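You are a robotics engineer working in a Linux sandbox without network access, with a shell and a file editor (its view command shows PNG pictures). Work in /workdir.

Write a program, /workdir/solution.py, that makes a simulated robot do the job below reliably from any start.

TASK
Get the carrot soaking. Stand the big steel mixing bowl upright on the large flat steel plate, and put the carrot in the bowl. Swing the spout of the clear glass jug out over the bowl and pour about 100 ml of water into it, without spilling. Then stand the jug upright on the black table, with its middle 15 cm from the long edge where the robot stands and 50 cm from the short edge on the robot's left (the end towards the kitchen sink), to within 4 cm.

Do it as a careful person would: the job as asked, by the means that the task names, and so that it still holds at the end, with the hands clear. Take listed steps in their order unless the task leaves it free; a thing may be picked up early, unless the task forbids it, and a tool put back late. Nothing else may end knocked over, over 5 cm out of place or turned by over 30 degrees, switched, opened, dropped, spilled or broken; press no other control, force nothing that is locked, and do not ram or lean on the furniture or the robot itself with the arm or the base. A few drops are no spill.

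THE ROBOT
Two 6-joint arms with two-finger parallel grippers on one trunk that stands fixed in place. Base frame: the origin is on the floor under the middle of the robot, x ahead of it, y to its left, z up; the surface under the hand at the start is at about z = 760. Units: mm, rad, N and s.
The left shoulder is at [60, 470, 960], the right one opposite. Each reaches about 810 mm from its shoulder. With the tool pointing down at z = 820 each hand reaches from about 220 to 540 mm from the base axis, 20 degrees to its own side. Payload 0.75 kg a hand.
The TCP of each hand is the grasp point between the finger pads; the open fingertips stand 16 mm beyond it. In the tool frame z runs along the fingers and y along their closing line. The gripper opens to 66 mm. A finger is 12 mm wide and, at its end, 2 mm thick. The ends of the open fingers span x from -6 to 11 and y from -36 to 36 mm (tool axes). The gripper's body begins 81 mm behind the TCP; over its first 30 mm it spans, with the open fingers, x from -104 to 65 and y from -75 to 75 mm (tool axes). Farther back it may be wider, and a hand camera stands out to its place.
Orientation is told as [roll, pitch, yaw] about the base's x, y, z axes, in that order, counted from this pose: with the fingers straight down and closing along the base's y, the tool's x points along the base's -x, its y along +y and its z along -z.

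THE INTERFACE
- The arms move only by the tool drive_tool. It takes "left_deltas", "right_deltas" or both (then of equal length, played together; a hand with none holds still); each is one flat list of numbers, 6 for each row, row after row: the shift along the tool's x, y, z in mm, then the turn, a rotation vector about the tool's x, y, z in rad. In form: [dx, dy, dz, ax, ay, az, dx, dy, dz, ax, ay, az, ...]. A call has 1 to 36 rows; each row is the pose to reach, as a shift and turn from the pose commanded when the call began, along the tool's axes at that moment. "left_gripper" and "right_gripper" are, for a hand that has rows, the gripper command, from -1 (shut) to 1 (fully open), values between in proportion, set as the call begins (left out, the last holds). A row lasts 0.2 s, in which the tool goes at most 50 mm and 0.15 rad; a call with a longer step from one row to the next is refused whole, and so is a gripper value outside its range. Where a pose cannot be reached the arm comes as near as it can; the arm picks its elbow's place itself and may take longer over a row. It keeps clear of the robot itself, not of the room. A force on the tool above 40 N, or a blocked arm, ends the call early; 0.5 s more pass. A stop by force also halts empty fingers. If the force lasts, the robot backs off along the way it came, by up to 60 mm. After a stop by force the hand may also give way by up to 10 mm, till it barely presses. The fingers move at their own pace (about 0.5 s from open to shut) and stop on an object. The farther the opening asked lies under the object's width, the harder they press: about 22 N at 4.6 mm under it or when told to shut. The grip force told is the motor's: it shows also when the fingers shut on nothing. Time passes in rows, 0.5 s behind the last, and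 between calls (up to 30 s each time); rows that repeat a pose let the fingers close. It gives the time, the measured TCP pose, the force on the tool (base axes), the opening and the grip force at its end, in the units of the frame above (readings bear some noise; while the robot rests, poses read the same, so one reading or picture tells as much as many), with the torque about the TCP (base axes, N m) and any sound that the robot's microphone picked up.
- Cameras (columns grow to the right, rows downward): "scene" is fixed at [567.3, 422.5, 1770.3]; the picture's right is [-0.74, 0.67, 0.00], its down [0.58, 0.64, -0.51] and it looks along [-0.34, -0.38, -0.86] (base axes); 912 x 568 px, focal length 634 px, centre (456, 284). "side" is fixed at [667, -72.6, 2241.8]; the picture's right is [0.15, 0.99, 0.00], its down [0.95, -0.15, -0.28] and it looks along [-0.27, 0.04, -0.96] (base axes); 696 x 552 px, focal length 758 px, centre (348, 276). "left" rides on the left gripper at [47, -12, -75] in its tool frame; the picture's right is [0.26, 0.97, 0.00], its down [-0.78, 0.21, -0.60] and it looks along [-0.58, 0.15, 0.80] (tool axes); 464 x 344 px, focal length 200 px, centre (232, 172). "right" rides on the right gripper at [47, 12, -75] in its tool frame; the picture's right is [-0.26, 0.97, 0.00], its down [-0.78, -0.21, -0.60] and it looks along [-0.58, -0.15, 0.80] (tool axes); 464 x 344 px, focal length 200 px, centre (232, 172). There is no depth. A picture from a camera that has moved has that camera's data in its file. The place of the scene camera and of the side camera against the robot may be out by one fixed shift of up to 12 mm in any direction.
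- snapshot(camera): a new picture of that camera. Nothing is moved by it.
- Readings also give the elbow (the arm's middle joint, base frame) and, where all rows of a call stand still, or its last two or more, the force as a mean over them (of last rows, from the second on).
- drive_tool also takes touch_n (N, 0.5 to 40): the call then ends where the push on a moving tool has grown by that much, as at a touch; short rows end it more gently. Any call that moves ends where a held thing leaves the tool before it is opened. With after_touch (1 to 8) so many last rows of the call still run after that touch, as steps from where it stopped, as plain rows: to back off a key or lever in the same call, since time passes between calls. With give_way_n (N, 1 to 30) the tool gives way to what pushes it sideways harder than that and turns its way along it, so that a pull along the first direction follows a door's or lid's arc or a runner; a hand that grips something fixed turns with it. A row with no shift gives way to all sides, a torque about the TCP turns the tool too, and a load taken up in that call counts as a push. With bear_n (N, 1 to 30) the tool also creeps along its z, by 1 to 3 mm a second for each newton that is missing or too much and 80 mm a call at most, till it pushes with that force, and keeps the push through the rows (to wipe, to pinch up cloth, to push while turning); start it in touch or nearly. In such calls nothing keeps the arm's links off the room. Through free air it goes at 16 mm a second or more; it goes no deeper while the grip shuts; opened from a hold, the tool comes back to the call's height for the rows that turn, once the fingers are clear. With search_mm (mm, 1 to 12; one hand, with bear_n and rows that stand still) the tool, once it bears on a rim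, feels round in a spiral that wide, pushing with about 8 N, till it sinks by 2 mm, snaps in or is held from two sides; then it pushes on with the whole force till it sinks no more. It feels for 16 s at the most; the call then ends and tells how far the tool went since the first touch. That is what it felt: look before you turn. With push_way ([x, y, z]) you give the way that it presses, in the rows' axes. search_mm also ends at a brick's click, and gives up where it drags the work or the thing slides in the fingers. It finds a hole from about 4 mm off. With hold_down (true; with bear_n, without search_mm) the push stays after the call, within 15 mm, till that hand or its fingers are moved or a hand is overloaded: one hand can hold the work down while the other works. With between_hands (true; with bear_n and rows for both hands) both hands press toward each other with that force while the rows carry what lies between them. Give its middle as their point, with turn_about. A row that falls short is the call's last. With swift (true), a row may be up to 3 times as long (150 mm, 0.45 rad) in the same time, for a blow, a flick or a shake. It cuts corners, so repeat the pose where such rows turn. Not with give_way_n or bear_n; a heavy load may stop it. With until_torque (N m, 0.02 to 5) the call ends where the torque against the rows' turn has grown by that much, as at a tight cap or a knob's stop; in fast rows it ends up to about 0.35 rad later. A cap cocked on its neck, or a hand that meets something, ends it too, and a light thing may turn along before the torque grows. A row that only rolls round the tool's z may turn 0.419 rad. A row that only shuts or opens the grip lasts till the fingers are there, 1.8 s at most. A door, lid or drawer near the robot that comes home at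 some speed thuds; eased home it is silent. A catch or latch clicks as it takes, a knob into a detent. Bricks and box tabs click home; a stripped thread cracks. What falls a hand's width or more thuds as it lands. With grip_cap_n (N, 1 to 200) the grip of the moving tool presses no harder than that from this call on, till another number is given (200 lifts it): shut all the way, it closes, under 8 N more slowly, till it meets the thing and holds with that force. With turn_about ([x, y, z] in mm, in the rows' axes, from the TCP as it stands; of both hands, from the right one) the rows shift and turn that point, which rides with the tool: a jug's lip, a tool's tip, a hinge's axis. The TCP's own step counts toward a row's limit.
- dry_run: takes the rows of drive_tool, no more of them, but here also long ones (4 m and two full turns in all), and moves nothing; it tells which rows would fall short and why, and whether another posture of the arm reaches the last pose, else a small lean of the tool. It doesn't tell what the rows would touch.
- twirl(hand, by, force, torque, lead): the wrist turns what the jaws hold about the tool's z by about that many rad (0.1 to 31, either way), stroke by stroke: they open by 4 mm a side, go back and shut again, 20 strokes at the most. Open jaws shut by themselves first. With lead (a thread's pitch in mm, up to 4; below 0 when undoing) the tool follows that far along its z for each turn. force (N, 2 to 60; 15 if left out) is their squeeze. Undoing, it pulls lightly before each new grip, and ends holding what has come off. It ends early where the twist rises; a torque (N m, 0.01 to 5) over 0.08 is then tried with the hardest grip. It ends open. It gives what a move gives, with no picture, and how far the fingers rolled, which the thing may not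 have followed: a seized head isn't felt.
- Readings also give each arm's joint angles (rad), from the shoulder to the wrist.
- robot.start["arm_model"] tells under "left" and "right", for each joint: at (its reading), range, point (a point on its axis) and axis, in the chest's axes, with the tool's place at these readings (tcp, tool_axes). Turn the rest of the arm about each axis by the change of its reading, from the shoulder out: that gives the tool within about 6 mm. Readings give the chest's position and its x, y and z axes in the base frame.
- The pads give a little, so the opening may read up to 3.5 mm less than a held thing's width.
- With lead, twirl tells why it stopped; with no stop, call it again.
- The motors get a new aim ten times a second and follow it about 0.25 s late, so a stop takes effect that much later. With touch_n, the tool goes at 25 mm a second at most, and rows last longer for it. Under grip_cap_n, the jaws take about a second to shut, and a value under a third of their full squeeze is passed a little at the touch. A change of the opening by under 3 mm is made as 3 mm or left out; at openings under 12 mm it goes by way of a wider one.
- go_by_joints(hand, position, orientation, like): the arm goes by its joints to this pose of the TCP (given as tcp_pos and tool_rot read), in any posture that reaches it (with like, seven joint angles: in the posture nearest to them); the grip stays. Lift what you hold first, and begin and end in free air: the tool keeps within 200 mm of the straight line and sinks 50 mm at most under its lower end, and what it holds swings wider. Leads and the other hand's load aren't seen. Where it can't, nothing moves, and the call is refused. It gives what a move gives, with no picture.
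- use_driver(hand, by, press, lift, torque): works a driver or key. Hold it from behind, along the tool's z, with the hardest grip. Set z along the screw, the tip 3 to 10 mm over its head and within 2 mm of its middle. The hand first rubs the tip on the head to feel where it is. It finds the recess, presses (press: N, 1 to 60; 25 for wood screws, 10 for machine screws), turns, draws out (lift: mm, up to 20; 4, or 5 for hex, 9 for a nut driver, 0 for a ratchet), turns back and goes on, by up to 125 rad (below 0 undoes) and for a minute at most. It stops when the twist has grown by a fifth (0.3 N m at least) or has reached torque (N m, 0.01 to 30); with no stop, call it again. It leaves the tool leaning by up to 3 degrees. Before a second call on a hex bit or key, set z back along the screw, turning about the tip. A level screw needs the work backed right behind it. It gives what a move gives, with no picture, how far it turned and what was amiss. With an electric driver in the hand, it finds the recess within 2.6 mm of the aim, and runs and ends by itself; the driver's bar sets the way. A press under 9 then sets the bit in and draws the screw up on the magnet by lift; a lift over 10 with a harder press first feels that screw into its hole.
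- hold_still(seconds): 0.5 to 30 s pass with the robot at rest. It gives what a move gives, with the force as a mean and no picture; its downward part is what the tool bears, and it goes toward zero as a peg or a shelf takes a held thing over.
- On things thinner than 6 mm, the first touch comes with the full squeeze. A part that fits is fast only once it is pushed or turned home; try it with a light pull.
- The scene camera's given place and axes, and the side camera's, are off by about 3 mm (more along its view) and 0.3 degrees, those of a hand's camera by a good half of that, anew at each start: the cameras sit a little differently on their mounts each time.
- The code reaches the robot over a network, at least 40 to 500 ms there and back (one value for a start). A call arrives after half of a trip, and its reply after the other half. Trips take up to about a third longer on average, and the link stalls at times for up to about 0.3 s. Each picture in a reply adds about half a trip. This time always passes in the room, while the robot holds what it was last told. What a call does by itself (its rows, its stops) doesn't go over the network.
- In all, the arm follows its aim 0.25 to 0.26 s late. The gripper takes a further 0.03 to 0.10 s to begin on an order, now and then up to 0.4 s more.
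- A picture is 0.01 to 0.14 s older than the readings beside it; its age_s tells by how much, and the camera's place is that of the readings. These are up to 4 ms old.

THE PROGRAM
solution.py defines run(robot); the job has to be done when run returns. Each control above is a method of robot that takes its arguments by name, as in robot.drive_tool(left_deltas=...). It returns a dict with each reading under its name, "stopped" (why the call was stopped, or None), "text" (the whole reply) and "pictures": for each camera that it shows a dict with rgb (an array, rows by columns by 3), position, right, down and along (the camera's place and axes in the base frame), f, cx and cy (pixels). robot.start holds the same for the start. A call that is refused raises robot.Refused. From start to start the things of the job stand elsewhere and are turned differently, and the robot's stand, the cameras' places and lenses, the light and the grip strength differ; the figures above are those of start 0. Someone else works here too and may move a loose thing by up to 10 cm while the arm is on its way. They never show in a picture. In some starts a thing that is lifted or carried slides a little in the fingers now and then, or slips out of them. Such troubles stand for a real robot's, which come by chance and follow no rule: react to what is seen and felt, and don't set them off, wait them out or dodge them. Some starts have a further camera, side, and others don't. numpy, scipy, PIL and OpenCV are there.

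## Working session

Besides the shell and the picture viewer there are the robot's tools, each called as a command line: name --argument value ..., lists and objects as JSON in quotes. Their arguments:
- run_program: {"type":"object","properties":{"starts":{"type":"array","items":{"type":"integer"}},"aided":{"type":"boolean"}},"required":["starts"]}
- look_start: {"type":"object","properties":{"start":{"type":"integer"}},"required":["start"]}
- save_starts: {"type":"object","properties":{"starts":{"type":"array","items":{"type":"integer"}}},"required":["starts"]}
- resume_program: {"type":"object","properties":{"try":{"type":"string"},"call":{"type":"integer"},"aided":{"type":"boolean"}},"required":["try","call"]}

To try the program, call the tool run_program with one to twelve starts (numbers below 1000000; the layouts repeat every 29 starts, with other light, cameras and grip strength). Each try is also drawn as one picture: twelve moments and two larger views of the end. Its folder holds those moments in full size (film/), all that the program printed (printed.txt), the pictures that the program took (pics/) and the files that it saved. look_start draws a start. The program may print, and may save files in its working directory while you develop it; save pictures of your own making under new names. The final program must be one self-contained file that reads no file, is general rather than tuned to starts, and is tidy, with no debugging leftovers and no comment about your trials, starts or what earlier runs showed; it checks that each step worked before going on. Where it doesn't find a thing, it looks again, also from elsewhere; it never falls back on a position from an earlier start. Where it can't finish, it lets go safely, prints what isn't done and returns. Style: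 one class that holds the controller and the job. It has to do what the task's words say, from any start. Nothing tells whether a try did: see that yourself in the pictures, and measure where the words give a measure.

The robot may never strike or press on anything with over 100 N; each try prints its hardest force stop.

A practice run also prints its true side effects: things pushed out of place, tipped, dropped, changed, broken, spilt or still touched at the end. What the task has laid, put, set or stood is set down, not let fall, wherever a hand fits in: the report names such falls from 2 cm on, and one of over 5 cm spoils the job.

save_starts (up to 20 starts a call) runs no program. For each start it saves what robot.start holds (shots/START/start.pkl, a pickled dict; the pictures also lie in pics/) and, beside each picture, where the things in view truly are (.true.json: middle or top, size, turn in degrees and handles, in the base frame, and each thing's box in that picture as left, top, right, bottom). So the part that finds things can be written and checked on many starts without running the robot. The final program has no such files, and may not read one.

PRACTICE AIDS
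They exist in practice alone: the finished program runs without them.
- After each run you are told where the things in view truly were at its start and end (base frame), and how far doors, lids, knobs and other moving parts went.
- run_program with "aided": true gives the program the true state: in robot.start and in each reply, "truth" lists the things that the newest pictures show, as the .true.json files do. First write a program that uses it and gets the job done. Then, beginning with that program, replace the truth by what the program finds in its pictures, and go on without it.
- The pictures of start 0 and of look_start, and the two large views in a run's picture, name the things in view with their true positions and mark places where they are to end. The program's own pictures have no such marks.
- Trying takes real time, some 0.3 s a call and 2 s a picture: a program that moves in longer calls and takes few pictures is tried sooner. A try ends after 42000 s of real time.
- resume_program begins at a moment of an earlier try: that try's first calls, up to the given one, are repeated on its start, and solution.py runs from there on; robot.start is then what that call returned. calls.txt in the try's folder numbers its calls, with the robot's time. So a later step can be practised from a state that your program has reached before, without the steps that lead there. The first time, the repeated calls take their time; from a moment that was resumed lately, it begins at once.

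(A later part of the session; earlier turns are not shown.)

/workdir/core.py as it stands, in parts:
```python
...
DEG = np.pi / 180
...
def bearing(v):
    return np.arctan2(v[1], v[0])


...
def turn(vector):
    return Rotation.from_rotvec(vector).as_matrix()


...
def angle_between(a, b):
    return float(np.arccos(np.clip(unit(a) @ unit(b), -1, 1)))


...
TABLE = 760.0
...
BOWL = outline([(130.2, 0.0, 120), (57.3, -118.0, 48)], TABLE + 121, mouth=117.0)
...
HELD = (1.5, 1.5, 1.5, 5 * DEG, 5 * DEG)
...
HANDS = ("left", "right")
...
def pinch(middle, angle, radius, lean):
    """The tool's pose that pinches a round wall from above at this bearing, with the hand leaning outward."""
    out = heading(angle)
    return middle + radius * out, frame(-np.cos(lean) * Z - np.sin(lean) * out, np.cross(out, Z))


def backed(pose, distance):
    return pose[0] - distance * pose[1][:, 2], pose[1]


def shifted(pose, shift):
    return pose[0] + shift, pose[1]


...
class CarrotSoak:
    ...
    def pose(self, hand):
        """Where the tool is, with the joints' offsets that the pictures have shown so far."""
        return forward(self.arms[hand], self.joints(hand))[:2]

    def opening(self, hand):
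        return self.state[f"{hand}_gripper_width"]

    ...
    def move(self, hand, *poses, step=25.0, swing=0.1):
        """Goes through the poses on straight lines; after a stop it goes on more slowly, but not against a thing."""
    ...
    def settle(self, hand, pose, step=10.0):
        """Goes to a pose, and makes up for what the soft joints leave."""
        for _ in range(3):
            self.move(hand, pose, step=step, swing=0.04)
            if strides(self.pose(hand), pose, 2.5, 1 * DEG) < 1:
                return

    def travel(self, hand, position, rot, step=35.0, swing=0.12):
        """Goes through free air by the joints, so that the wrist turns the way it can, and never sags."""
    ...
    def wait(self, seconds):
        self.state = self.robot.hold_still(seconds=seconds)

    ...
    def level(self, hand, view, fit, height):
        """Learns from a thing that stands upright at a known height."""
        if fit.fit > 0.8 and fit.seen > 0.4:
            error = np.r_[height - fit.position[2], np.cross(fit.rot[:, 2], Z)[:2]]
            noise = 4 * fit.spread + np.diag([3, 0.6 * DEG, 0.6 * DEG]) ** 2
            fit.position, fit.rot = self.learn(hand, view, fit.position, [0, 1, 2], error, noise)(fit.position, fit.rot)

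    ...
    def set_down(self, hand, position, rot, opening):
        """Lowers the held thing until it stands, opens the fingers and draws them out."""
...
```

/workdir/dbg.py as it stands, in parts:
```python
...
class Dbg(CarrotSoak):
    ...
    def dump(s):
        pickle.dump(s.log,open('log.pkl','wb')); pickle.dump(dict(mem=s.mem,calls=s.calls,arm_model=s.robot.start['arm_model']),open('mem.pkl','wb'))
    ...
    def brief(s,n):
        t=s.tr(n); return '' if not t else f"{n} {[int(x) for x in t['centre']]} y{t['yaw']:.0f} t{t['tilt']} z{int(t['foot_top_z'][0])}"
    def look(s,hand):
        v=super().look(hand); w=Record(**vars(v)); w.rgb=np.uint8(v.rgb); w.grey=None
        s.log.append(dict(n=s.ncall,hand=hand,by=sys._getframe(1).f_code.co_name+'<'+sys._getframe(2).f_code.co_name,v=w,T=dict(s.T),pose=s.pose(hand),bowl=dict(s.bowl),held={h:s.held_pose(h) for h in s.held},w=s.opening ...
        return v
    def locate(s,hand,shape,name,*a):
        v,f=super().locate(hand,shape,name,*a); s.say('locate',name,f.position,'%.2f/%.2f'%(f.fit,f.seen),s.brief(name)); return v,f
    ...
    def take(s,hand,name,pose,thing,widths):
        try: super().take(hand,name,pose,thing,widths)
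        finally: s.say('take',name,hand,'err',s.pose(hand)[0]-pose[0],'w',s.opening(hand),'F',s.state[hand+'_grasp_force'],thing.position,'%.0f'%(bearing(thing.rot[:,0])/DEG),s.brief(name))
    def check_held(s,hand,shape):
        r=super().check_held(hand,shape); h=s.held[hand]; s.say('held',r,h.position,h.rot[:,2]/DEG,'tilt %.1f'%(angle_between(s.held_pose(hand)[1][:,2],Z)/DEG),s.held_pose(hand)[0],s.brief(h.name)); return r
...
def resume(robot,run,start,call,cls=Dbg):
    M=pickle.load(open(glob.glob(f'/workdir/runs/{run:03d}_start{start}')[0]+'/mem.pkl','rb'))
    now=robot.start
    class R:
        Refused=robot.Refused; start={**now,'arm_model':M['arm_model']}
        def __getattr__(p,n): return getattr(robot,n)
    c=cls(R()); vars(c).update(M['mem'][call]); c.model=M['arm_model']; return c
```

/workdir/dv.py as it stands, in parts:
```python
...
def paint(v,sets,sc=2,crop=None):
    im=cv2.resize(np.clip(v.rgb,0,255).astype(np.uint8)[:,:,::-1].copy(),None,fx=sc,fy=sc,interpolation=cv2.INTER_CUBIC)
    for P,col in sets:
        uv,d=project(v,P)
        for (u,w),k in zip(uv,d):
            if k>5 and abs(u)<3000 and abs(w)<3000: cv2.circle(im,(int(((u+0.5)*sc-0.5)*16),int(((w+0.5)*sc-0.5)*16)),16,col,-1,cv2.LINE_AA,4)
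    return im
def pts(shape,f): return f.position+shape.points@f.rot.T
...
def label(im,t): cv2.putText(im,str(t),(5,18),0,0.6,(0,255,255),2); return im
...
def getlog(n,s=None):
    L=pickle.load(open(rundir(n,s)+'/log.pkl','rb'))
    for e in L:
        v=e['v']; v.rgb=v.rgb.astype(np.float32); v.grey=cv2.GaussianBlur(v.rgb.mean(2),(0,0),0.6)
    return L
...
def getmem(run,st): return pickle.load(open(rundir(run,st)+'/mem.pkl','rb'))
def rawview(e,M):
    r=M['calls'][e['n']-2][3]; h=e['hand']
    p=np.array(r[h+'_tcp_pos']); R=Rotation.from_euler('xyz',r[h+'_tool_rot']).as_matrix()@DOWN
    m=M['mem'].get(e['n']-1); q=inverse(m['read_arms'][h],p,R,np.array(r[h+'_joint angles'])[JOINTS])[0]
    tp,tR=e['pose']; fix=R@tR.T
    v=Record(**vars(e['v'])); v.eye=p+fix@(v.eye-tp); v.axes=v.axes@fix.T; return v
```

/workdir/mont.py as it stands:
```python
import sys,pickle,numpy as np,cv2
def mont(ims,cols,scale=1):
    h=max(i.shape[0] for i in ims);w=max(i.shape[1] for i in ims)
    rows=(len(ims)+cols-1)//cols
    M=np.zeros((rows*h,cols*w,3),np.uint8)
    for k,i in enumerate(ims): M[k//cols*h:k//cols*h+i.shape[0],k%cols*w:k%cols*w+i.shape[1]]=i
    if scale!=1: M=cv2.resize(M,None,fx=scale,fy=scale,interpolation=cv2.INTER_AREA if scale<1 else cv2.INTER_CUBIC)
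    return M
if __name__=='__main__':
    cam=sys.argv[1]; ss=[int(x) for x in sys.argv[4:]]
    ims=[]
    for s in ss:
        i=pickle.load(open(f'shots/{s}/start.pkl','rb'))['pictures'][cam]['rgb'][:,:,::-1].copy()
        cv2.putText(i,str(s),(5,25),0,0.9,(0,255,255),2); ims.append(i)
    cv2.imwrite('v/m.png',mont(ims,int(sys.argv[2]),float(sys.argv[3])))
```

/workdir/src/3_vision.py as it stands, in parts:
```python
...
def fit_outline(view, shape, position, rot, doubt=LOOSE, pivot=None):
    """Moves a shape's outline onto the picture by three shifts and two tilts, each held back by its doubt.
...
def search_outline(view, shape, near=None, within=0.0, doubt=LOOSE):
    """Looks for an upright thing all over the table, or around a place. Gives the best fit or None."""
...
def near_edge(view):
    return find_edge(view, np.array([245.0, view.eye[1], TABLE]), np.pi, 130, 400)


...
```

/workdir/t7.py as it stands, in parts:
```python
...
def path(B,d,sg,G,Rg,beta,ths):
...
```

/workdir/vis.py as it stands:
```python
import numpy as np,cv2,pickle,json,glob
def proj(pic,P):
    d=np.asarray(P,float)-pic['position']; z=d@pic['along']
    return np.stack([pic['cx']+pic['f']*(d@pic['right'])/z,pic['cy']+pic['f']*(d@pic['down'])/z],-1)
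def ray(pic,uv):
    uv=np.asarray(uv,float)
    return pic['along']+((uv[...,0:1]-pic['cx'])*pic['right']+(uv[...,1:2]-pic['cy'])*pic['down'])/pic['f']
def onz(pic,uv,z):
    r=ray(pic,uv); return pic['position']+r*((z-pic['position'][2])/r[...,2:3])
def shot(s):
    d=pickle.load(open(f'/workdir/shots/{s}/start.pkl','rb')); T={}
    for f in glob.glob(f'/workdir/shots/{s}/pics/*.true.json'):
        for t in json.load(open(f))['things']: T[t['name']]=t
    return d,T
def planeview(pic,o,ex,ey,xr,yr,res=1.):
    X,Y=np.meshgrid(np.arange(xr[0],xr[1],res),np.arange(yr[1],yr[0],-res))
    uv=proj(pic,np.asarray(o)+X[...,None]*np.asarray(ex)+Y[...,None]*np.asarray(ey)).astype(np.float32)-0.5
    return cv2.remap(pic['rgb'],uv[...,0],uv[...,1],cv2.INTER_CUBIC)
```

View /workdir/v/m.png

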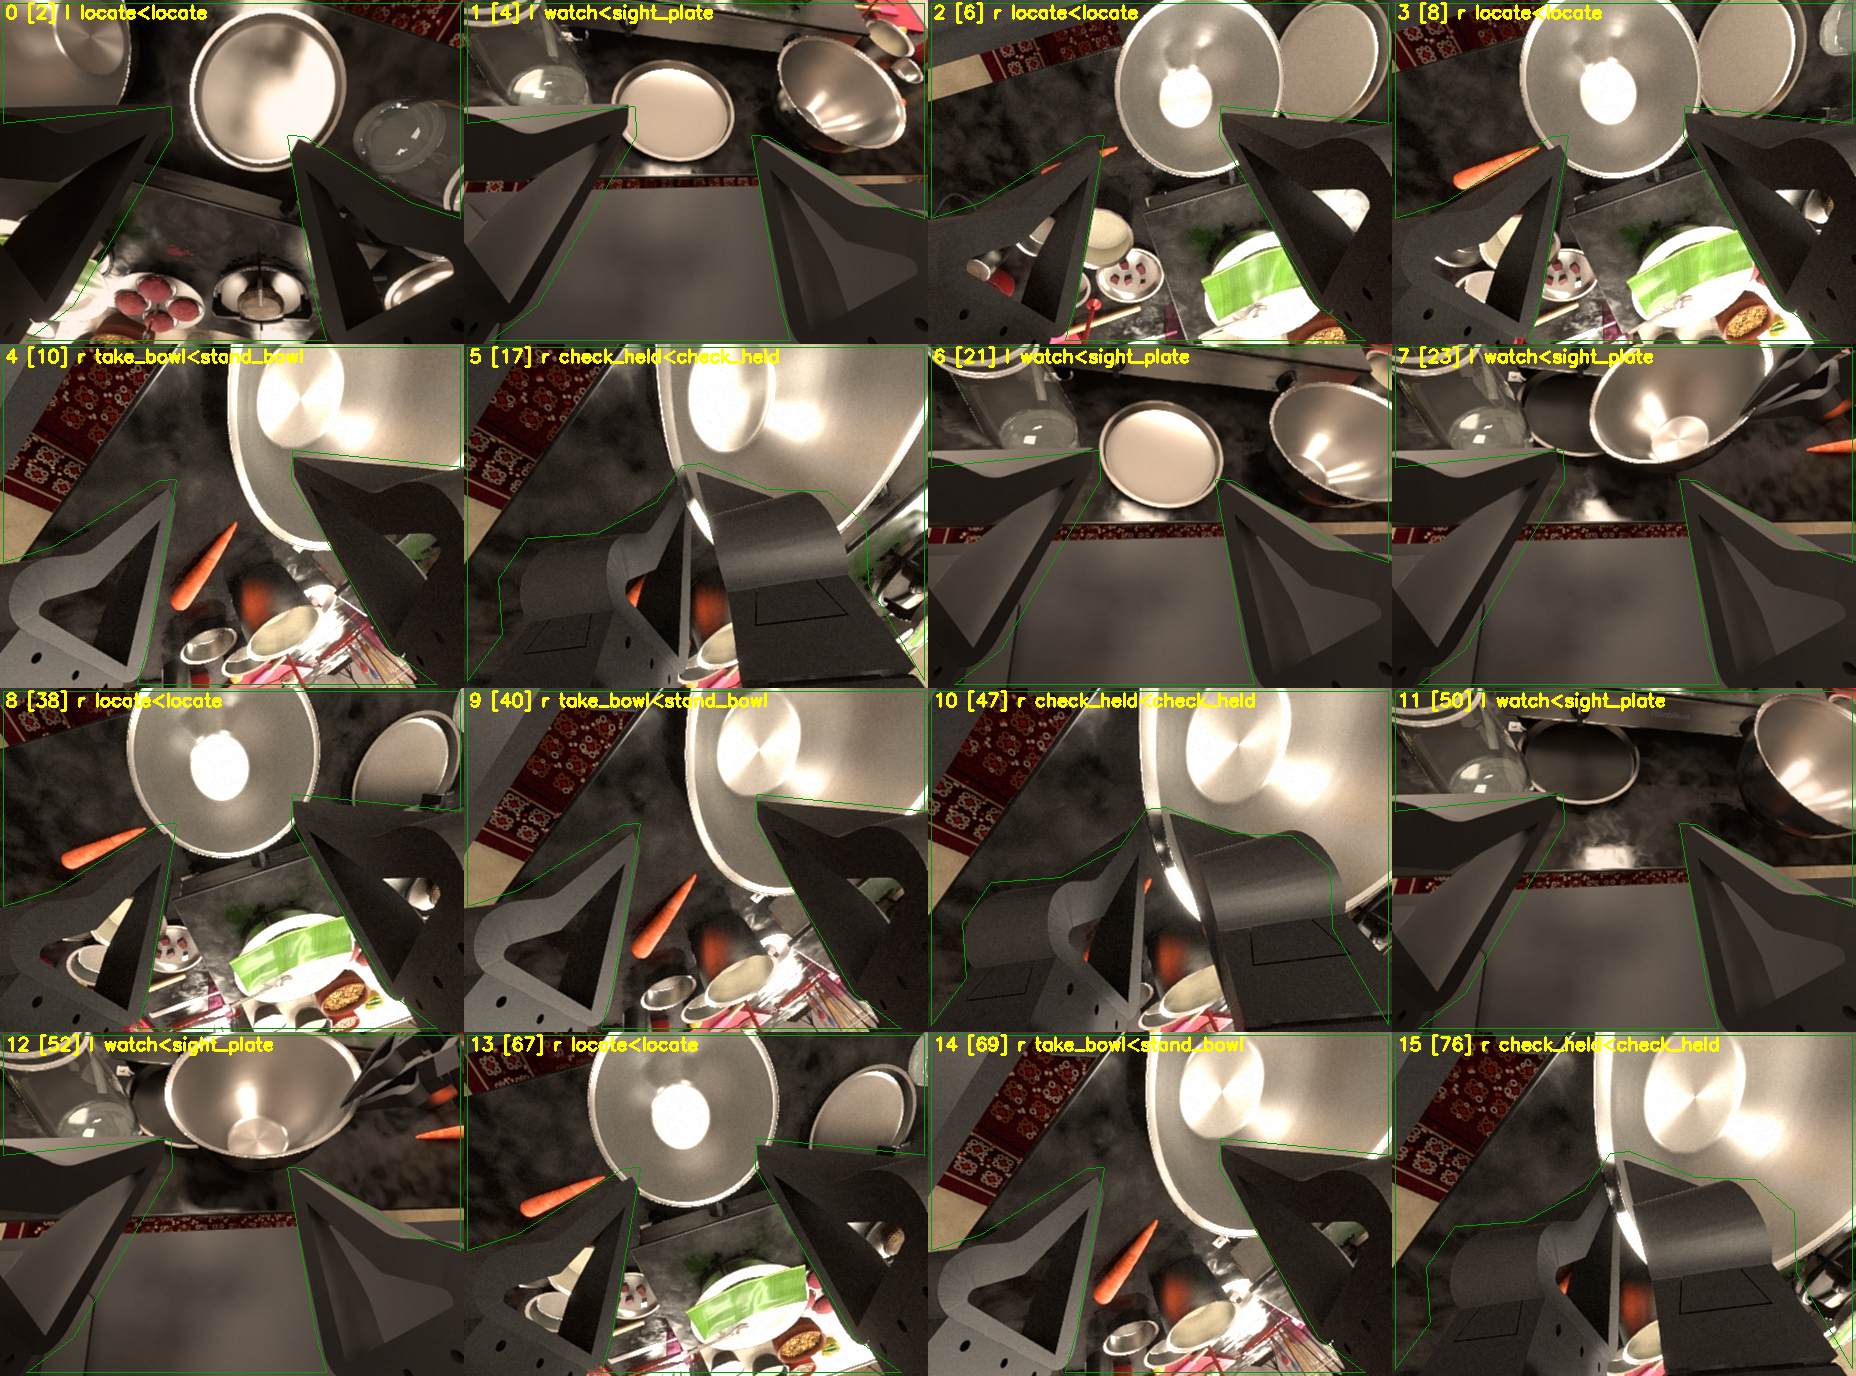

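```bash
cd /workdir && sed -n 1,12p runs/023_start13/calls.txt | cut -c1-120; grep -h "take bowl" -A1 runs/023_start{6,1,4,2,27}/dbg.txt | cut -c1-190; cat > solution.py <<'E'
import sys; sys.path.insert(0,'/workdir')
from dbg import *
def run(robot):
    c=resume(robot,23,13,8); c.say=lambda *a:None
    try:
      for depth,lean in [(13,20),(19,20),(25,20),(31,20),(7,20),(19,10),(25,10),(19,28),(25,28),(13,28),(19,20),(25,20)]:
        bowl=c.locate('right',BOWL,'bowl',np.array([352,-140.,TABLE]),1190)[1]
        gp=lambda: backed(pinch(bowl.position-Z,-120*DEG,129.0,lean*DEG),-depth)
        c.travel('right',*backed(gp(),52+depth))
        v=c.look('right'); bowl=search_outline(v,BOWL,bowl.position,20); c.level('right',v,bowl,BOWL.height)
        b0=c.brief('bowl')
        c.move('right',backed(gp(),32+depth))
        c.settle('right',gp()); e0=c.pose('right')[0]-gp()[0]
        c.take('right','bowl',gp(),bowl,(1,30)); w0=c.opening('right'); e1=c.pose('right')[0]-gp()[0]
        c.move('right',shifted(c.pose('right'),60*Z),step=8.0); w1=c.opening('right')
        ok=c.check_held('right',BOWL); b1=c.brief('bowl'); h=c.held['right']; hp=h.position.copy(); hz=h.rot[:,2]/DEG
        p=c.pose('right'); c.move('right',shifted(p,-60*Y+20*Z),shifted(p,20*Z),shifted(p,-60*Y+20*Z),p,step=20.0); c.wait(2.0)
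        ok2=c.check_held('right',BOWL); b2=c.brief('bowl')
        print(depth,lean,e0,e1,'w',w0,w1,c.opening('right'),ok,hp,hz,ok2,h.rot[:,2]/DEG,'|',b0[5:],'|',b1[5:],'|',b2[5:])
        c.set_down('right',np.array([352,-150.,bowl.position[2]]),np.eye(3),66)
    finally: c.dump()
E
```

```text
1 1.3 s drive_tool
2 1.6 s snapshot
3 9.4 s drive_tool
4 9.7 s snapshot
5 12.1 s drive_tool
6 12.4 s snapshot
7 14.9 s drive_tool
8 15.2 s snapshot
9 19.2 s drive_tool
10 19.5 s snapshot
11 20.8 s drive_tool
12 22.8 s drive_tool
[13 23s] take bowl right err [4.6 2.8 3.8] w 3.9 F 29.1 [ 321.7 -170.5  882.3] 0 bowl [316, -162, 824] y90 t1 z759
[15 24s] held True [ -0.6 112.   50.9] [ -8.3  29.7 -48.3] tilt 14.8 [ 324.1 -173.2  902.6] bowl [309, -174, 832] y91 t10 z739
--
[13 23s] take bowl right err [0.7 0.7 4.2] w 3.7 F 32.9 [ 358.2 -198.   882.2] -1 bowl [360, -198, 825] y90 t1 z760
[15 25s] held True [  0.4 120.1  30.4] [ -0.1  20.1 -53.6] tilt 0.9 [ 356.  -198.9  924.8] bowl [358, -201, 864] y90 t0 z801
--
[13 22s] take bowl right err [5.3 1.7 6.6] w 4.3 F 30.4 [ 359.4 -228.   881.7] 0 bowl [355, -216, 828] y8 t3 z758
[15 24s] held True [  7.1 116.5  28.5] [ -2.4  18.6 -54.1] tilt 2.4 [ 352.  -228.9  929.5] bowl [350, -219, 869] y8 t2 z801
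--
[13 24s] take bowl right err [-1.3 -1.1 -3.7] w 13.4 F 32.9 [ 375.7 -262.9  879.9] 0 bowl [349, -240, 837] y97 t8 z751
[15 25s] held False [ -0.  121.6  30.2] [ -0.1  19.4 -53.9] tilt 0.7 [ 372.9 -262.5  919.2] bowl [347, -242, 882] y97 t7 z798
--
[15 26s] take bowl right err [ 0.8 -1.2  1.9] w 3.8 F 28.3 [ 403.8 -201.5  882.9] -1 bowl [408, -201, 823] y91 t1 z758
[17 28s] held False [ -0.  121.6  30.2] [  0.3  20.1 -53.6] tilt 0.9 [ 403.1 -203.9  925.2] bowl [404, -205, 861] y91 t1 z794
```

resume_program --try "023_start13" --call 8 --aided true

```text
start 13: the program crashed; ended at 448 s after 257 calls; force stops 0; side effects: none; picture: runs/024_start13/film.png
truly, at the start (base frame, mm): steel mixing bowl middle [352.0, -129.0, 822.0], turned 84.0 degrees; large steel plate middle [370.0, 170.0, 772.0], turned 90.0 degrees; carrot middle [415.0, -381.0, 776.0], turned -84.0 degrees; glass jug middle [386.0, 385.0, 873.0], turned -180.0 degrees; black glass table top [350.0, 0.0, 760.0], turned 90.0 degrees; small burner knob middle [510.0, 263.0, 843.0], turned to 0.0 degrees (shut 0.0, open 160.0); big burner knob middle [510.0, -97.0, 843.0], turned to 0.0 degrees (shut 0.0, open 160.0); banana leaf middle [659.0, -97.0, 950.0], its own corners [[721.0, -199.0, 954.0], [702.0, 14.0, 955.0], [598.0, 5.0, 959.0], [616.0, -208.0, 958.0]], 100% lying open; white plate middle [685.0, -97.0, 944.0], turned 90.0 degrees
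truly, at the end (base frame, mm): steel mixing bowl middle [354.0, -140.0, 822.0], turned 93.0 degrees; large steel plate middle [370.0, 170.0, 772.0], turned 90.0 degrees; carrot middle [415.0, -381.0, 776.0], turned -84.0 degrees; glass jug middle [386.0, 385.0, 873.0], turned -180.0 degrees; black glass table top [350.0, 0.0, 760.0], turned 90.0 degrees; big burner knob middle [510.0, -97.0, 843.0], turned to 0.0 degrees (shut 0.0, open 160.0); batter tub middle [555.0, -375.0, 813.0], turned 90.0 degrees; idli dish middle [545.0, -525.0, 778.0], turned 90.0 degrees; banana leaf middle [659.0, -97.0, 950.0], its own corners [[721.0, -199.0, 954.0], [702.0, 14.0, 955.0], [598.0, 5.0, 959.0], [616.0, -208.0, 958.0]], 100% lying open; small burner knob middle [510.0, 263.0, 843.0], turned to 0.0 degrees (shut 0.0, open 160.0); white plate middle [685.0, -97.0, 944.0], turned 90.0 degrees; beetroot piece middle [701.0, -380.0, 773.0], turned -178.0 degrees
truly, parts that move: small burner knob turns from 0 (shut) to 160 (open) degrees: 0 at the start, 0 to 0 on the way, 0 at the end; big burner knob turns from 0 (shut) to 160 (open) degrees: 0 at the start, 0 to 0 on the way, 0 at the end
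91 t0 z818
7 20 [2.3 3.1 4.9] [-1.4  0.1 -1.2] w 3.8 4.5 4.5 True [ -1.  115.7  39.8] [  1.1  21.7 -53. ] True [  0.7  21.8 -53. ] | [355, -142, 822] y91 t0 z760 | [351, -153, 869] y92 t3 z797 | [354, -152, 874] y91 t3 z803
19 10 [0.1 0.1 0.7] [ 0.8 -0.   0.7] w 13.4 14.1 14.1 True [ -2.9 123.1  23.3] [  0.1  19.4 -53.9] True [ -0.2  19.4 -53.9] | [353, -141, 822] y93 t0 z760 | [352, -155, 859] y92 t10 z766 | [354, -154, 864] y92 t9 z773
25 10 [ 1.3 -0.2  0.1] [ 0.7  0.9 -0.4] w 13.1 12.2 12.2 True [ -1.3 123.3  16.1] [  0.4  19.  -54. ] True [ -1.2  18.8 -54.1] | [355, -140, 822] y92 t0 z760 | [348, -152, 857] y92 t10 z763 | [354, -149, 862] y92 t10 z771
19 28 [ 0.8  0.5 -0.5] [-1.4  0.1 -0.8] w 18.2 17.6 17.6 False [ -0.  114.4  40.7] [  0.3  27.  -50.5] False [  0.3  27.  -50.5] | [354, -144, 822] y92 t0 z760 | [354, -144, 877] y92 t0 z813 | [357, -142, 879] y92 t0 z816
25 28 [ 0.  -0.2 -2.5] [-0.2 -0.4  1.1] w 16.6 16.3 16.3 False [ -0.  114.4  34.7] [  0.4  27.2 -50.4] True [  1.1  27.4 -50.3] | [356, -136, 823] y92 t0 z760 | [357, -138, 877] y92 t1 z812 | [358, -137, 879] y92 t0 z815
13 28 [3.  1.  3.2] [-0.1 -2.3 -3.3] w 17.9 17.6 17.3 True [ -2.6 119.   42.1] [  0.8  25.3 -51.4] True [ 10.5   7.1 -55.9] | [356, -134, 822] y93 t0 z760 | [359, -138, 882] y92 t1 z817 | [362, -135, 888] y92 t2 z818
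19 20 [ 0.9 -0.3  0.7] [-0.5 -1.3  0.5] w 14.4 23.7 23.0 False [ -0.  121.6  24.2] [ -0.2  19.6 -53.8] False [ -0.2  19.6 -53.8] | [354, -156, 822] y91 t0 z760 | [340, -177, 837] y94 t23 z711 | [343, -177, 836] y94 t21 z714
25 20 [ 1.4 -0.6  3.6] [-0.3  2.3 -3.2] w 11.5 11.5 11.5 True [ -2.1 122.   13.5] [  0.1  18.6 -54.2] True [  0.8  18.8 -54.1] | [363, -131, 822] y91 t0 z760 | [361, -131, 876] y92 t1 z811 | [364, -130, 879] y92 t1 z815
Traceback (most recent call last):
  File "solution.py", line 21, in run
    finally: c.dump()
             ~~~~~~^^
  File "/workdir/dbg.py", line 22, in dump
    pickle.dump(s.log,open('log.pkl','wb')); pickle.dump(dict(mem=s.mem,calls=s.calls,arm_model=s.robot.start['arm_model']),open('mem.pkl','wb'))
                                             ~~~~~~~~~~~^^^^^^^^^^^^^^^^^^^^^^^^^^^^^^^^^^^^^^^^^^^^^^^^^^^^^^^^^^^^^^^^^^^^^^^^^^^^^^^^^^^^^^^^^
AttributeError: Can't get local object 'run.<locals>.<lambda>'
```

```bash
cd /workdir && head -5 runs/024_start13/printed.txt | cut -c1-260; cat > t17.py <<'E'
from dv import *
L=getlog(24,13); ims=[]
S=[e for e in L if 'check_held' in e['by']]
names=[(13,20),(19,20),(25,20),(31,20),(7,20),(19,10),(25,10),(19,28),(25,28),(13,28),(19,20),(25,20)]
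for n,e in zip(names,S[::2]): ims.append(label(paint(e['v'],[],1),f"{n} w{e['w']}"))
cv2.imwrite('v/m.png',mont(ims,4))
E
python t17.py; cut -c1-200 runs/023_start2/dbg.txt | head -8
```

```text
13 20 [1.1 2.  5.9] [-1.6 -1.4 -5.1] w 15.0 4.8 4.8 False [ -0.  121.6  30.2] [  0.2  19.7 -53.8] False [  0.2  19.7 -53.8] | [352, -129, 822] y84 t0 z760 | [336, -144, 832] y91 t15 z727 | [336, -141, 832] y91 t15 z726
19 20 [1.5 1.3 4.2] [-0.9 -1.9 -1.9] w 14.1 14.1 14.7 True [ -0.5 122.9  22.8] [  1.6  19.6 -53.8] True [ -2.3  20.1 -53.6] | [348, -129, 822] y91 t0 z760 | [349, -132, 878] y91 t1 z812 | [348, -128, 875] y92 t2 z808
25 20 [1.2 0.2 5. ] [-1.1 -0.8 -3.2] w 12.2 12.2 11.5 False [ -0.  121.6  18.2] [ -0.1  19.6 -53.8] True [  1.8  18.9 -54.1] | [354, -143, 822] y93 t0 z760 | [357, -147, 880] y91 t0 z817 | [358, -147, 886] y92 t0 z823
31 20 [2.2 1.6 3.5] [-0.5 -1.6  0.3] w 11.8 11.5 11.5 True [ -2.  122.3  11. ] [ -0.9  18.8 -54.1] True [  0.3  18.9 -54.1] | [350, -148, 822] y91 t0 z760 | [351, -148, 878] y91 t0 z815 | [351, -146, 882] y91 t0 z818
7 20 [2.3 3.1 4.9] [-1.4  0.1 -1.2] w 3.8 4.5 4.5 True [ -1.  115.7  39.8] [  1.1  21.7 -53. ] True [  0.7  21.8 -53. ] | [355, -142, 822] y91 t0 z760 | [351, -153, 869] y92 t3 z797 | [354, -152, 874] y91 t3 z803
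[4 4s] locate plate [355.3  13.8 782.8] 0.98/0.84 plate [370, 20, 772] y90 t0 z760
[6 12s] plate [358.9  22.5 782. ] 0.97/0.95 plate [370, 20, 772] y90 t0 z760 stove 514
[8 14s] locate bowl [ 364.7 -248.5  882.3] 0.87/0.92 bowl [360, -250, 822] y90 t0 z760
[13 24s] take bowl right err [-1.3 -1.1 -3.7] w 13.4 F 32.9 [ 375.7 -262.9  879.9] 0 bowl [349, -240, 837] y97 t8 z751
[15 25s] held False [ -0.  121.6  30.2] [ -0.1  19.4 -53.9] tilt 0.7 [ 372.9 -262.5  919.2] bowl [347, -242, 882] y97 t7 z798
[17 27s] plate [359.5  22.8 782. ] 1.00/0.95 plate [370, 20, 772] y90 t0 z760 stove 514
[19 32s] plate [364.8  18.5 782. ] 0.83/0.32 plate [370, 20, 772] y90 t0 z760 stove 514 bowl [322.4  36.3 964.6] t5.1 bowl [334, 38, 905] y95 t6 z825
[21 35s] plate [360.7  22.3 782. ] 0.84/0.58 plate [370, 20, 772] y90 t0 z760 stove 514 bowl [364.1  20.2 965.4] t0.4 bowl [371, 19, 906] y95 t1 z840
```

View /workdir/v/m.png

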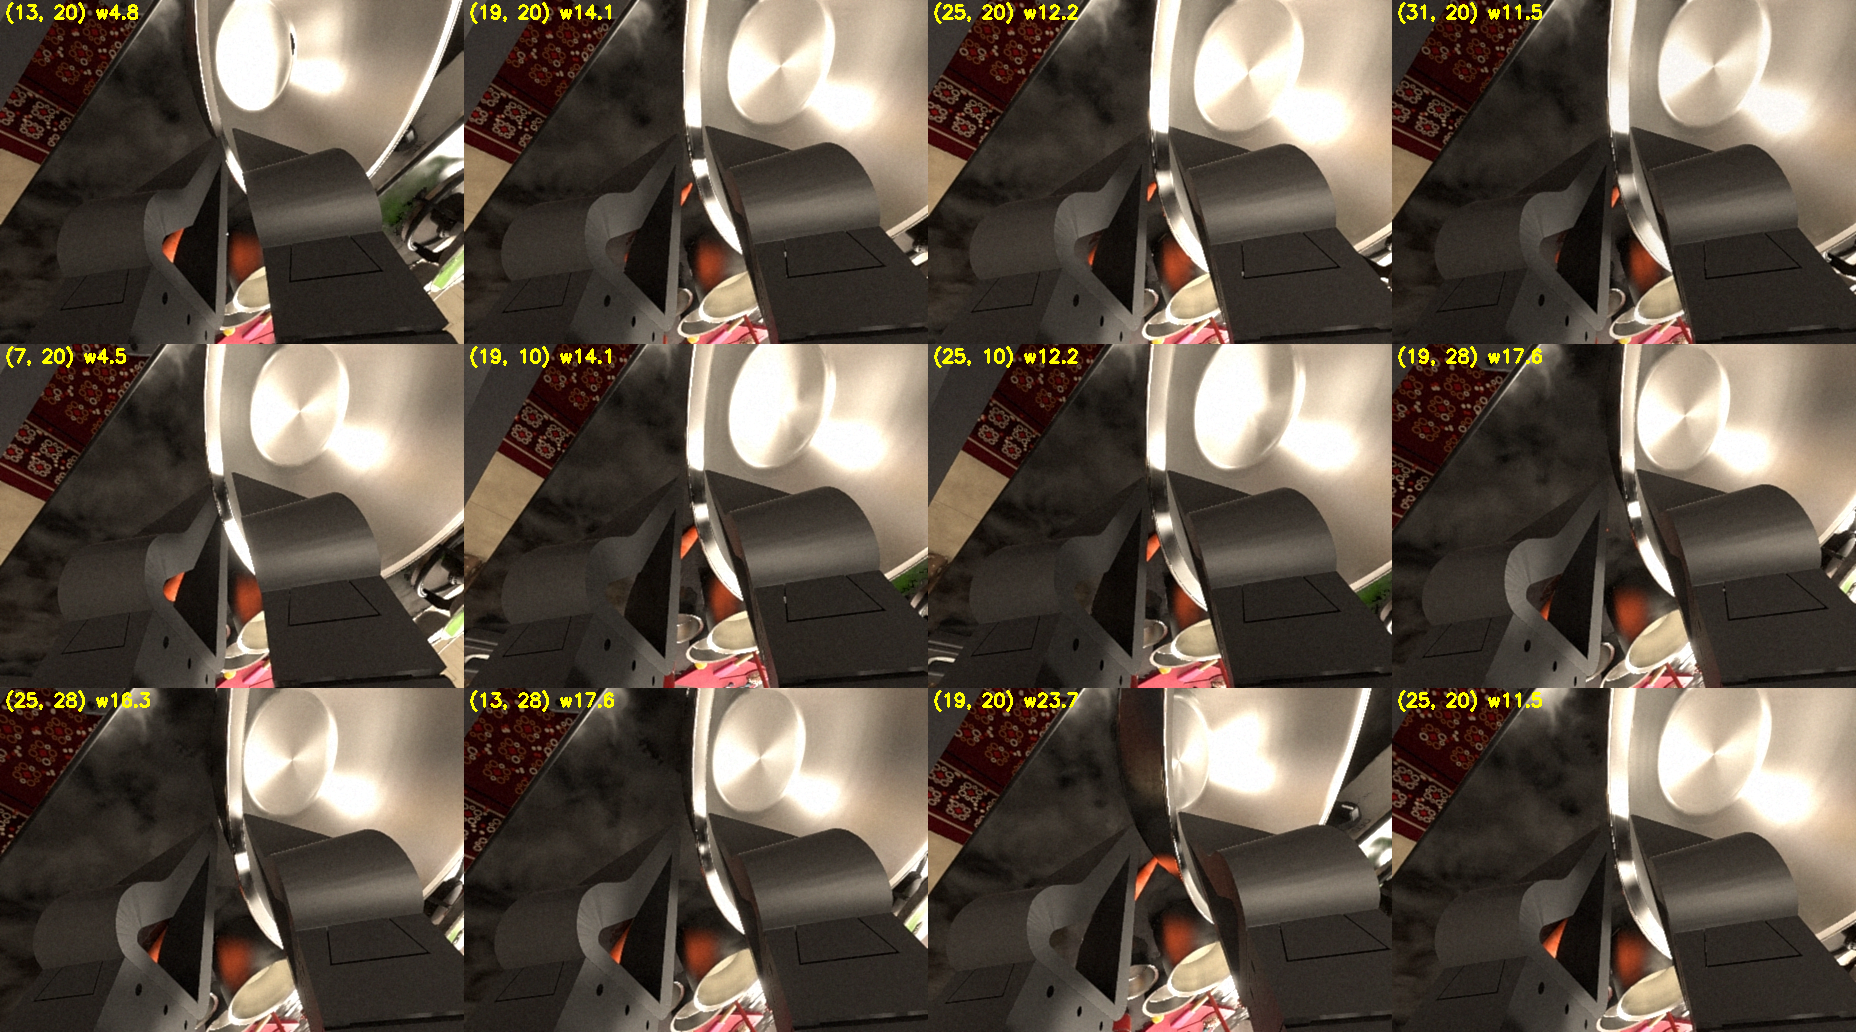

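```bash
cd /workdir && cat > t17.py <<'E'
from dv import *
L=getlog(24,13); ims=[]
S=[e for e in L if 'check_held' in e['by']]
S=[S[i] for i in (0,4,6,14,20,22)]
for s in (2,27): S.append([e for e in getlog(23,s) if 'check_held' in e['by']][0])
for e in S:
    position,rot=e['held']['right']; tcp=e['pose'][0]; view=e['v']
    swings = [turn(rot @ [a * DEG, b * DEG, 0.0]) for a in range(-18, 19, 6) for b in range(-18, 19, 6)]
    F=[fit_outline(view, BOWL, tcp + s @ (position - tcp), s @ rot, HELD, tcp) for s in swings]
    f=max(F,key=lambda f: f.fit * f.seen / (f.seen + 0.3))
    t=e['T']['steel mixing bowl']
    im=paint(view,[(position+BOWL.points@rot.T,(255,0,0)),(pts(BOWL,f),(0,0,255))],2)[:480,300:]
    ims.append(label(im,f"w{e['w']} {f.fit:.2f}/{f.seen:.2f} t{angle_between(f.rot[:,2],Z)/DEG:.1f} true {t['tilt']}"))
cv2.imwrite('v/m.png',mont(ims,3))
E
python t17.py
```

```text
(no output)
```

View /workdir/v/m.png

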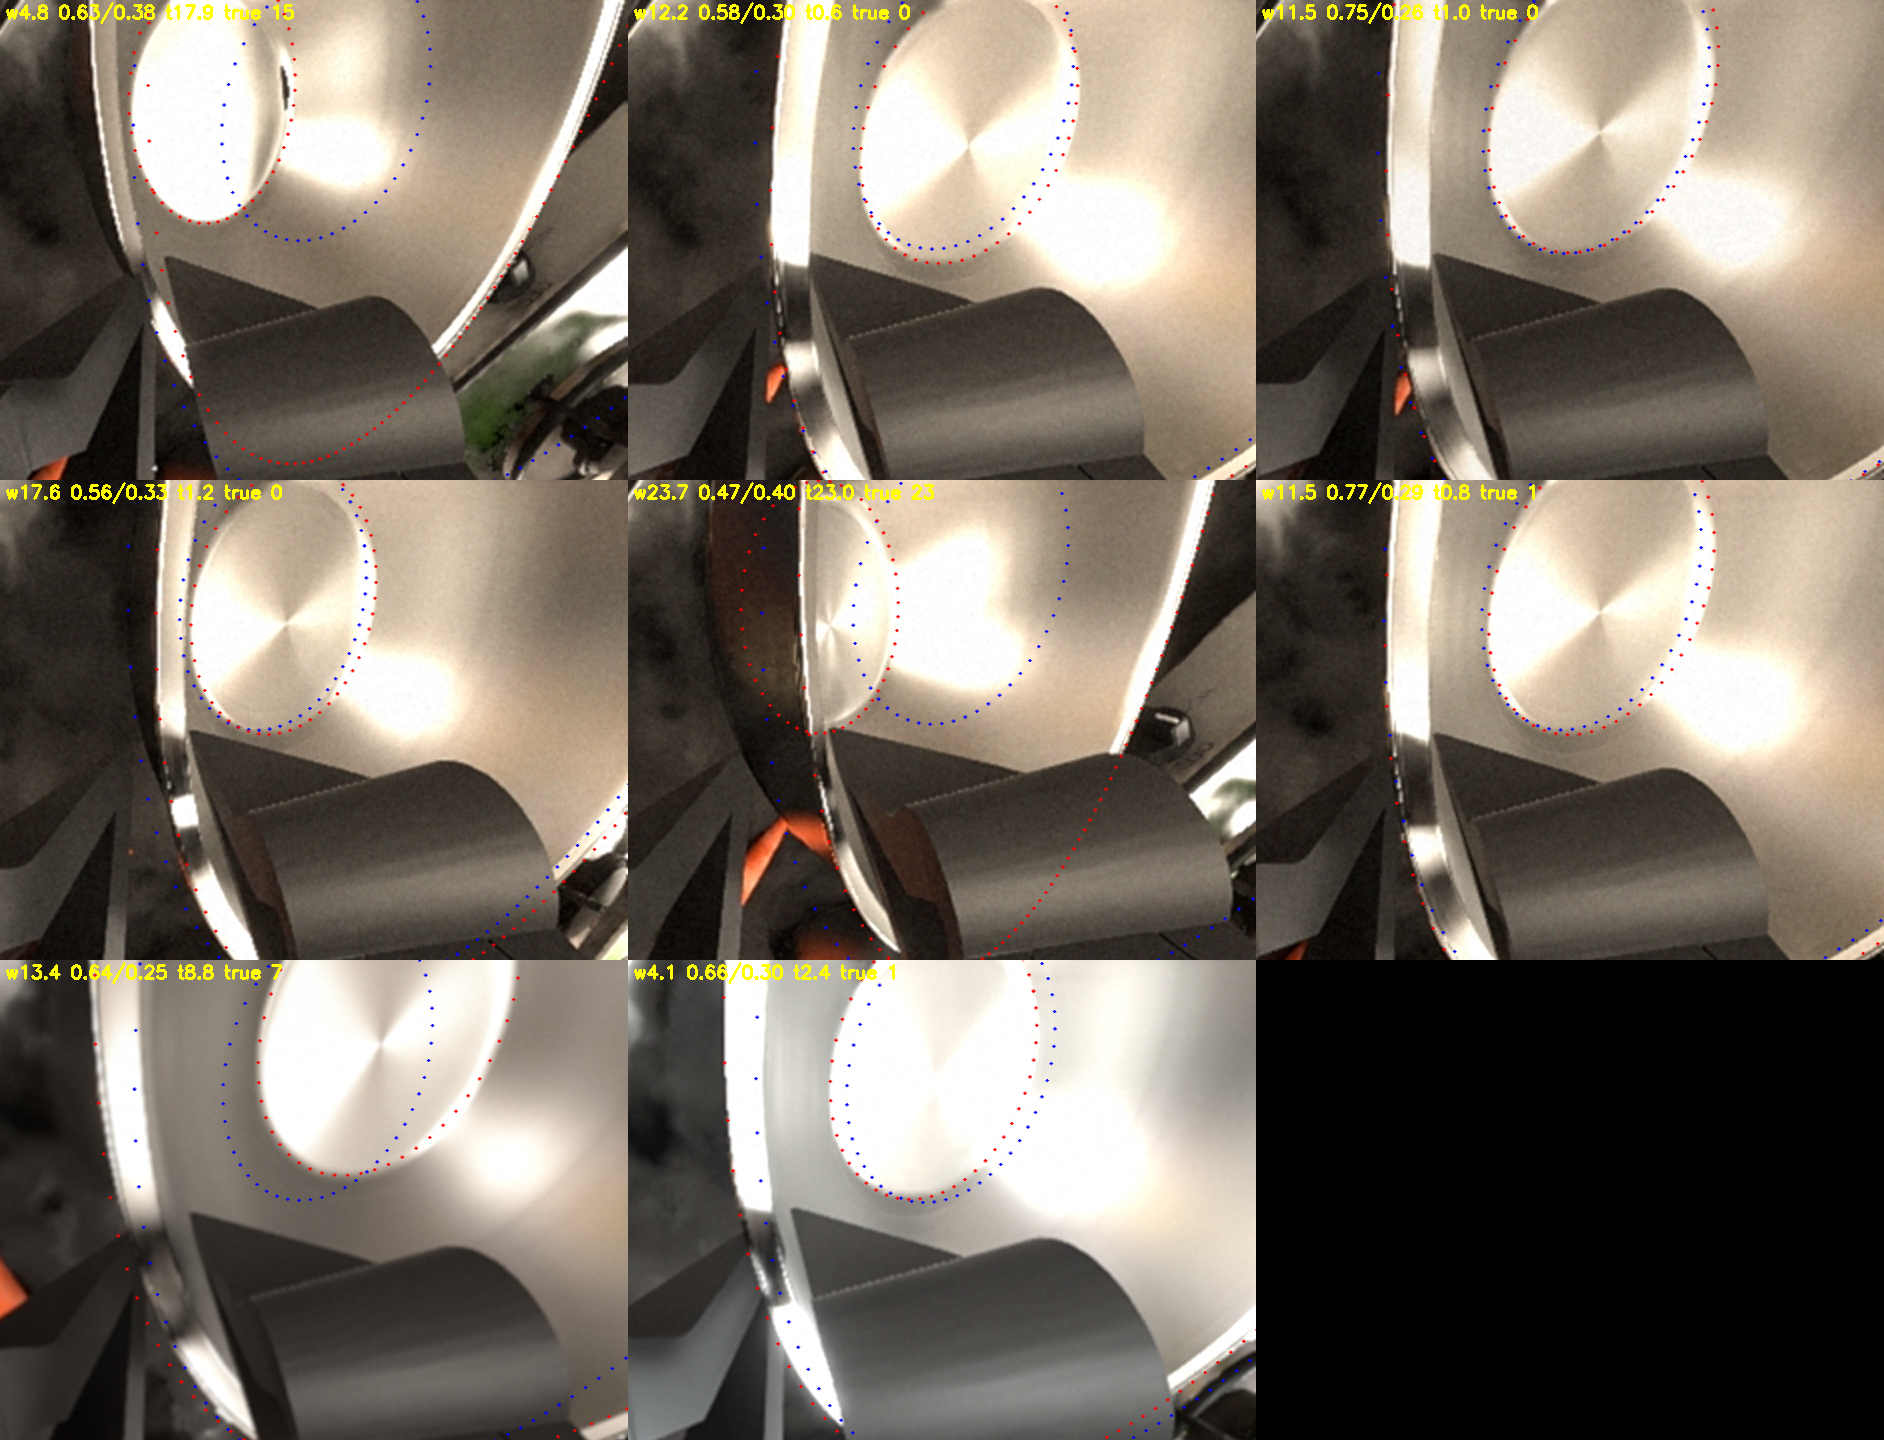

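```bash
cd /workdir && cat > t18.py <<'E'
from dv import *
ims=[]
for s in (2,6,13,4):
  L=getlog(23,s); M=getmem(23,s)
  for k,e in enumerate(L[:6]):
    if e['hand']=='right' and 'check' not in e['by']:
        t=e['T']['steel mixing bowl']; v=rawview(e,M)
        f=search_outline(v,BOWL,np.array(t['centre'][:2]+[881.]),40)
        g=search_outline(e['v'],BOWL,np.array(t['centre'][:2]+[881.]),40)
        ed=near_edge(e['v'])
        print(s,k,e['by'][:9],'raw',f.position,f.rot[:2,2]/DEG,'%.2f/%.2f'%(f.fit,f.seen),'sd',np.sqrt(np.diag(f.spread))/[1,DEG,DEG],'corr',g.position,g.rot[:2,2]/DEG,t['centre'],ed and '%.1f %.2f'%(bearing(-ed.out)/DEG,ed.score))
        if s in (2,): ims.append(paint(v,[(pts(BOWL,f),(0,0,255))],2))
  m=M['mem'][20]; print({h:(m['arms'][h].at-m['read_arms'][h].at)/DEG for h in HANDS})
cv2.imwrite('v/m.png',mont(ims,2))
E
python t18.py
```

```text
2 3 locate<lo raw [ 372.  -266.2  883.8] [-1.6  5.6] 0.87/0.92 sd [0.5 0.5 0.4] corr [ 372.  -266.2  883.8] [-1.6  5.6] [360.0, -250.0, 822.0] -1.0 0.32
2 4 take_bowl raw [ 353.3 -254.3  870.8] [0.2 4.6] 0.89/0.54 sd [0.5 0.2 0.2] corr [ 374.2 -263.4  878.3] [ 0.1 -0.2] [360.0, -250.0, 822.0] -6.5 0.70
{'left': array([-1. , -1.6,  1.7,  3. , -2. ,  0.9]), 'right': array([ 2.8,  1.7, -2.6, -5. ,  3.5, -4.1])}
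6 2 locate<lo raw [ 326.4 -165.7  881. ] [-0.  1.] 0.97/0.73 sd [0.5 0.4 0.4] corr [ 326.4 -165.7  880.9] [-0.  1.] [323.0, -169.0, 822.0] -0.0 0.43
6 3 take_bowl raw [ 324.9 -167.6  884.9] [ 0.2 -0.2] 0.91/0.46 sd [0.6 0.2 0.2] corr [ 324.8 -168.3  885.4] [ 0.1 -0.7] [323.0, -169.0, 822.0] -1.0 0.66
{'left': array([ 0.5, -0.7,  0.4, -0.5, -1. ,  1.3]), 'right': array([ 0.3,  0.6, -1.3, -0.4,  0.8,  0.6])}
13 2 locate<lo raw [ 373.5 -129.4  871.2] [-4.2  2.6] 0.86/0.80 sd [0.6 0.4 0.4] corr [ 373.5 -129.4  871.2] [-4.2  2.7] [352.0, -129.0, 822.0] -0.5 0.45
13 3 locate<lo raw [ 372.2 -125.4  874.2] [-4.7  2.9] 0.91/0.77 sd [0.5 0.4 0.4] corr [ 372.2 -125.4  874.2] [-4.7  2.9] [352.0, -129.0, 822.0] -0.5 0.42
13 4 take_bowl raw [ 346.9 -120.7  886.6] [-4.3  1.5] 0.88/0.40 sd [0.6 0.2 0.2] corr [ 356.7 -121.1  888.6] [-0.4 -0.1] [352.0, -129.0, 822.0] -0.0 0.60
{'left': array([-1. ,  0. , -0.7,  1.8,  0.9, -1.7]), 'right': array([ 2.2, -1.1,  1.3, -4.8, -2.4,  0.8])}
4 2 locate<lo raw [ 359.1 -225.8  883.6] [0.2 1.9] 0.97/0.81 sd [0.5 0.5 0.5] corr [ 359.1 -225.7  883.6] [0.3 1.9] [360.0, -223.0, 822.0] -2.0 0.32
4 3 take_bowl raw [ 362.4 -226.9  884.2] [1.3 0.2] 0.90/0.46 sd [0.5 0.2 0.2] corr [ 360.5 -227.   884. ] [ 0.  -0.2] [360.0, -223.0, 822.0] -2.0 0.54
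{'left': array([-0.7, -0.3, -0.4,  1.4,  0.1,  0.8]), 'right': array([ 0.4,  0.8, -1.8, -0.9,  1.7,  1.8])}
```

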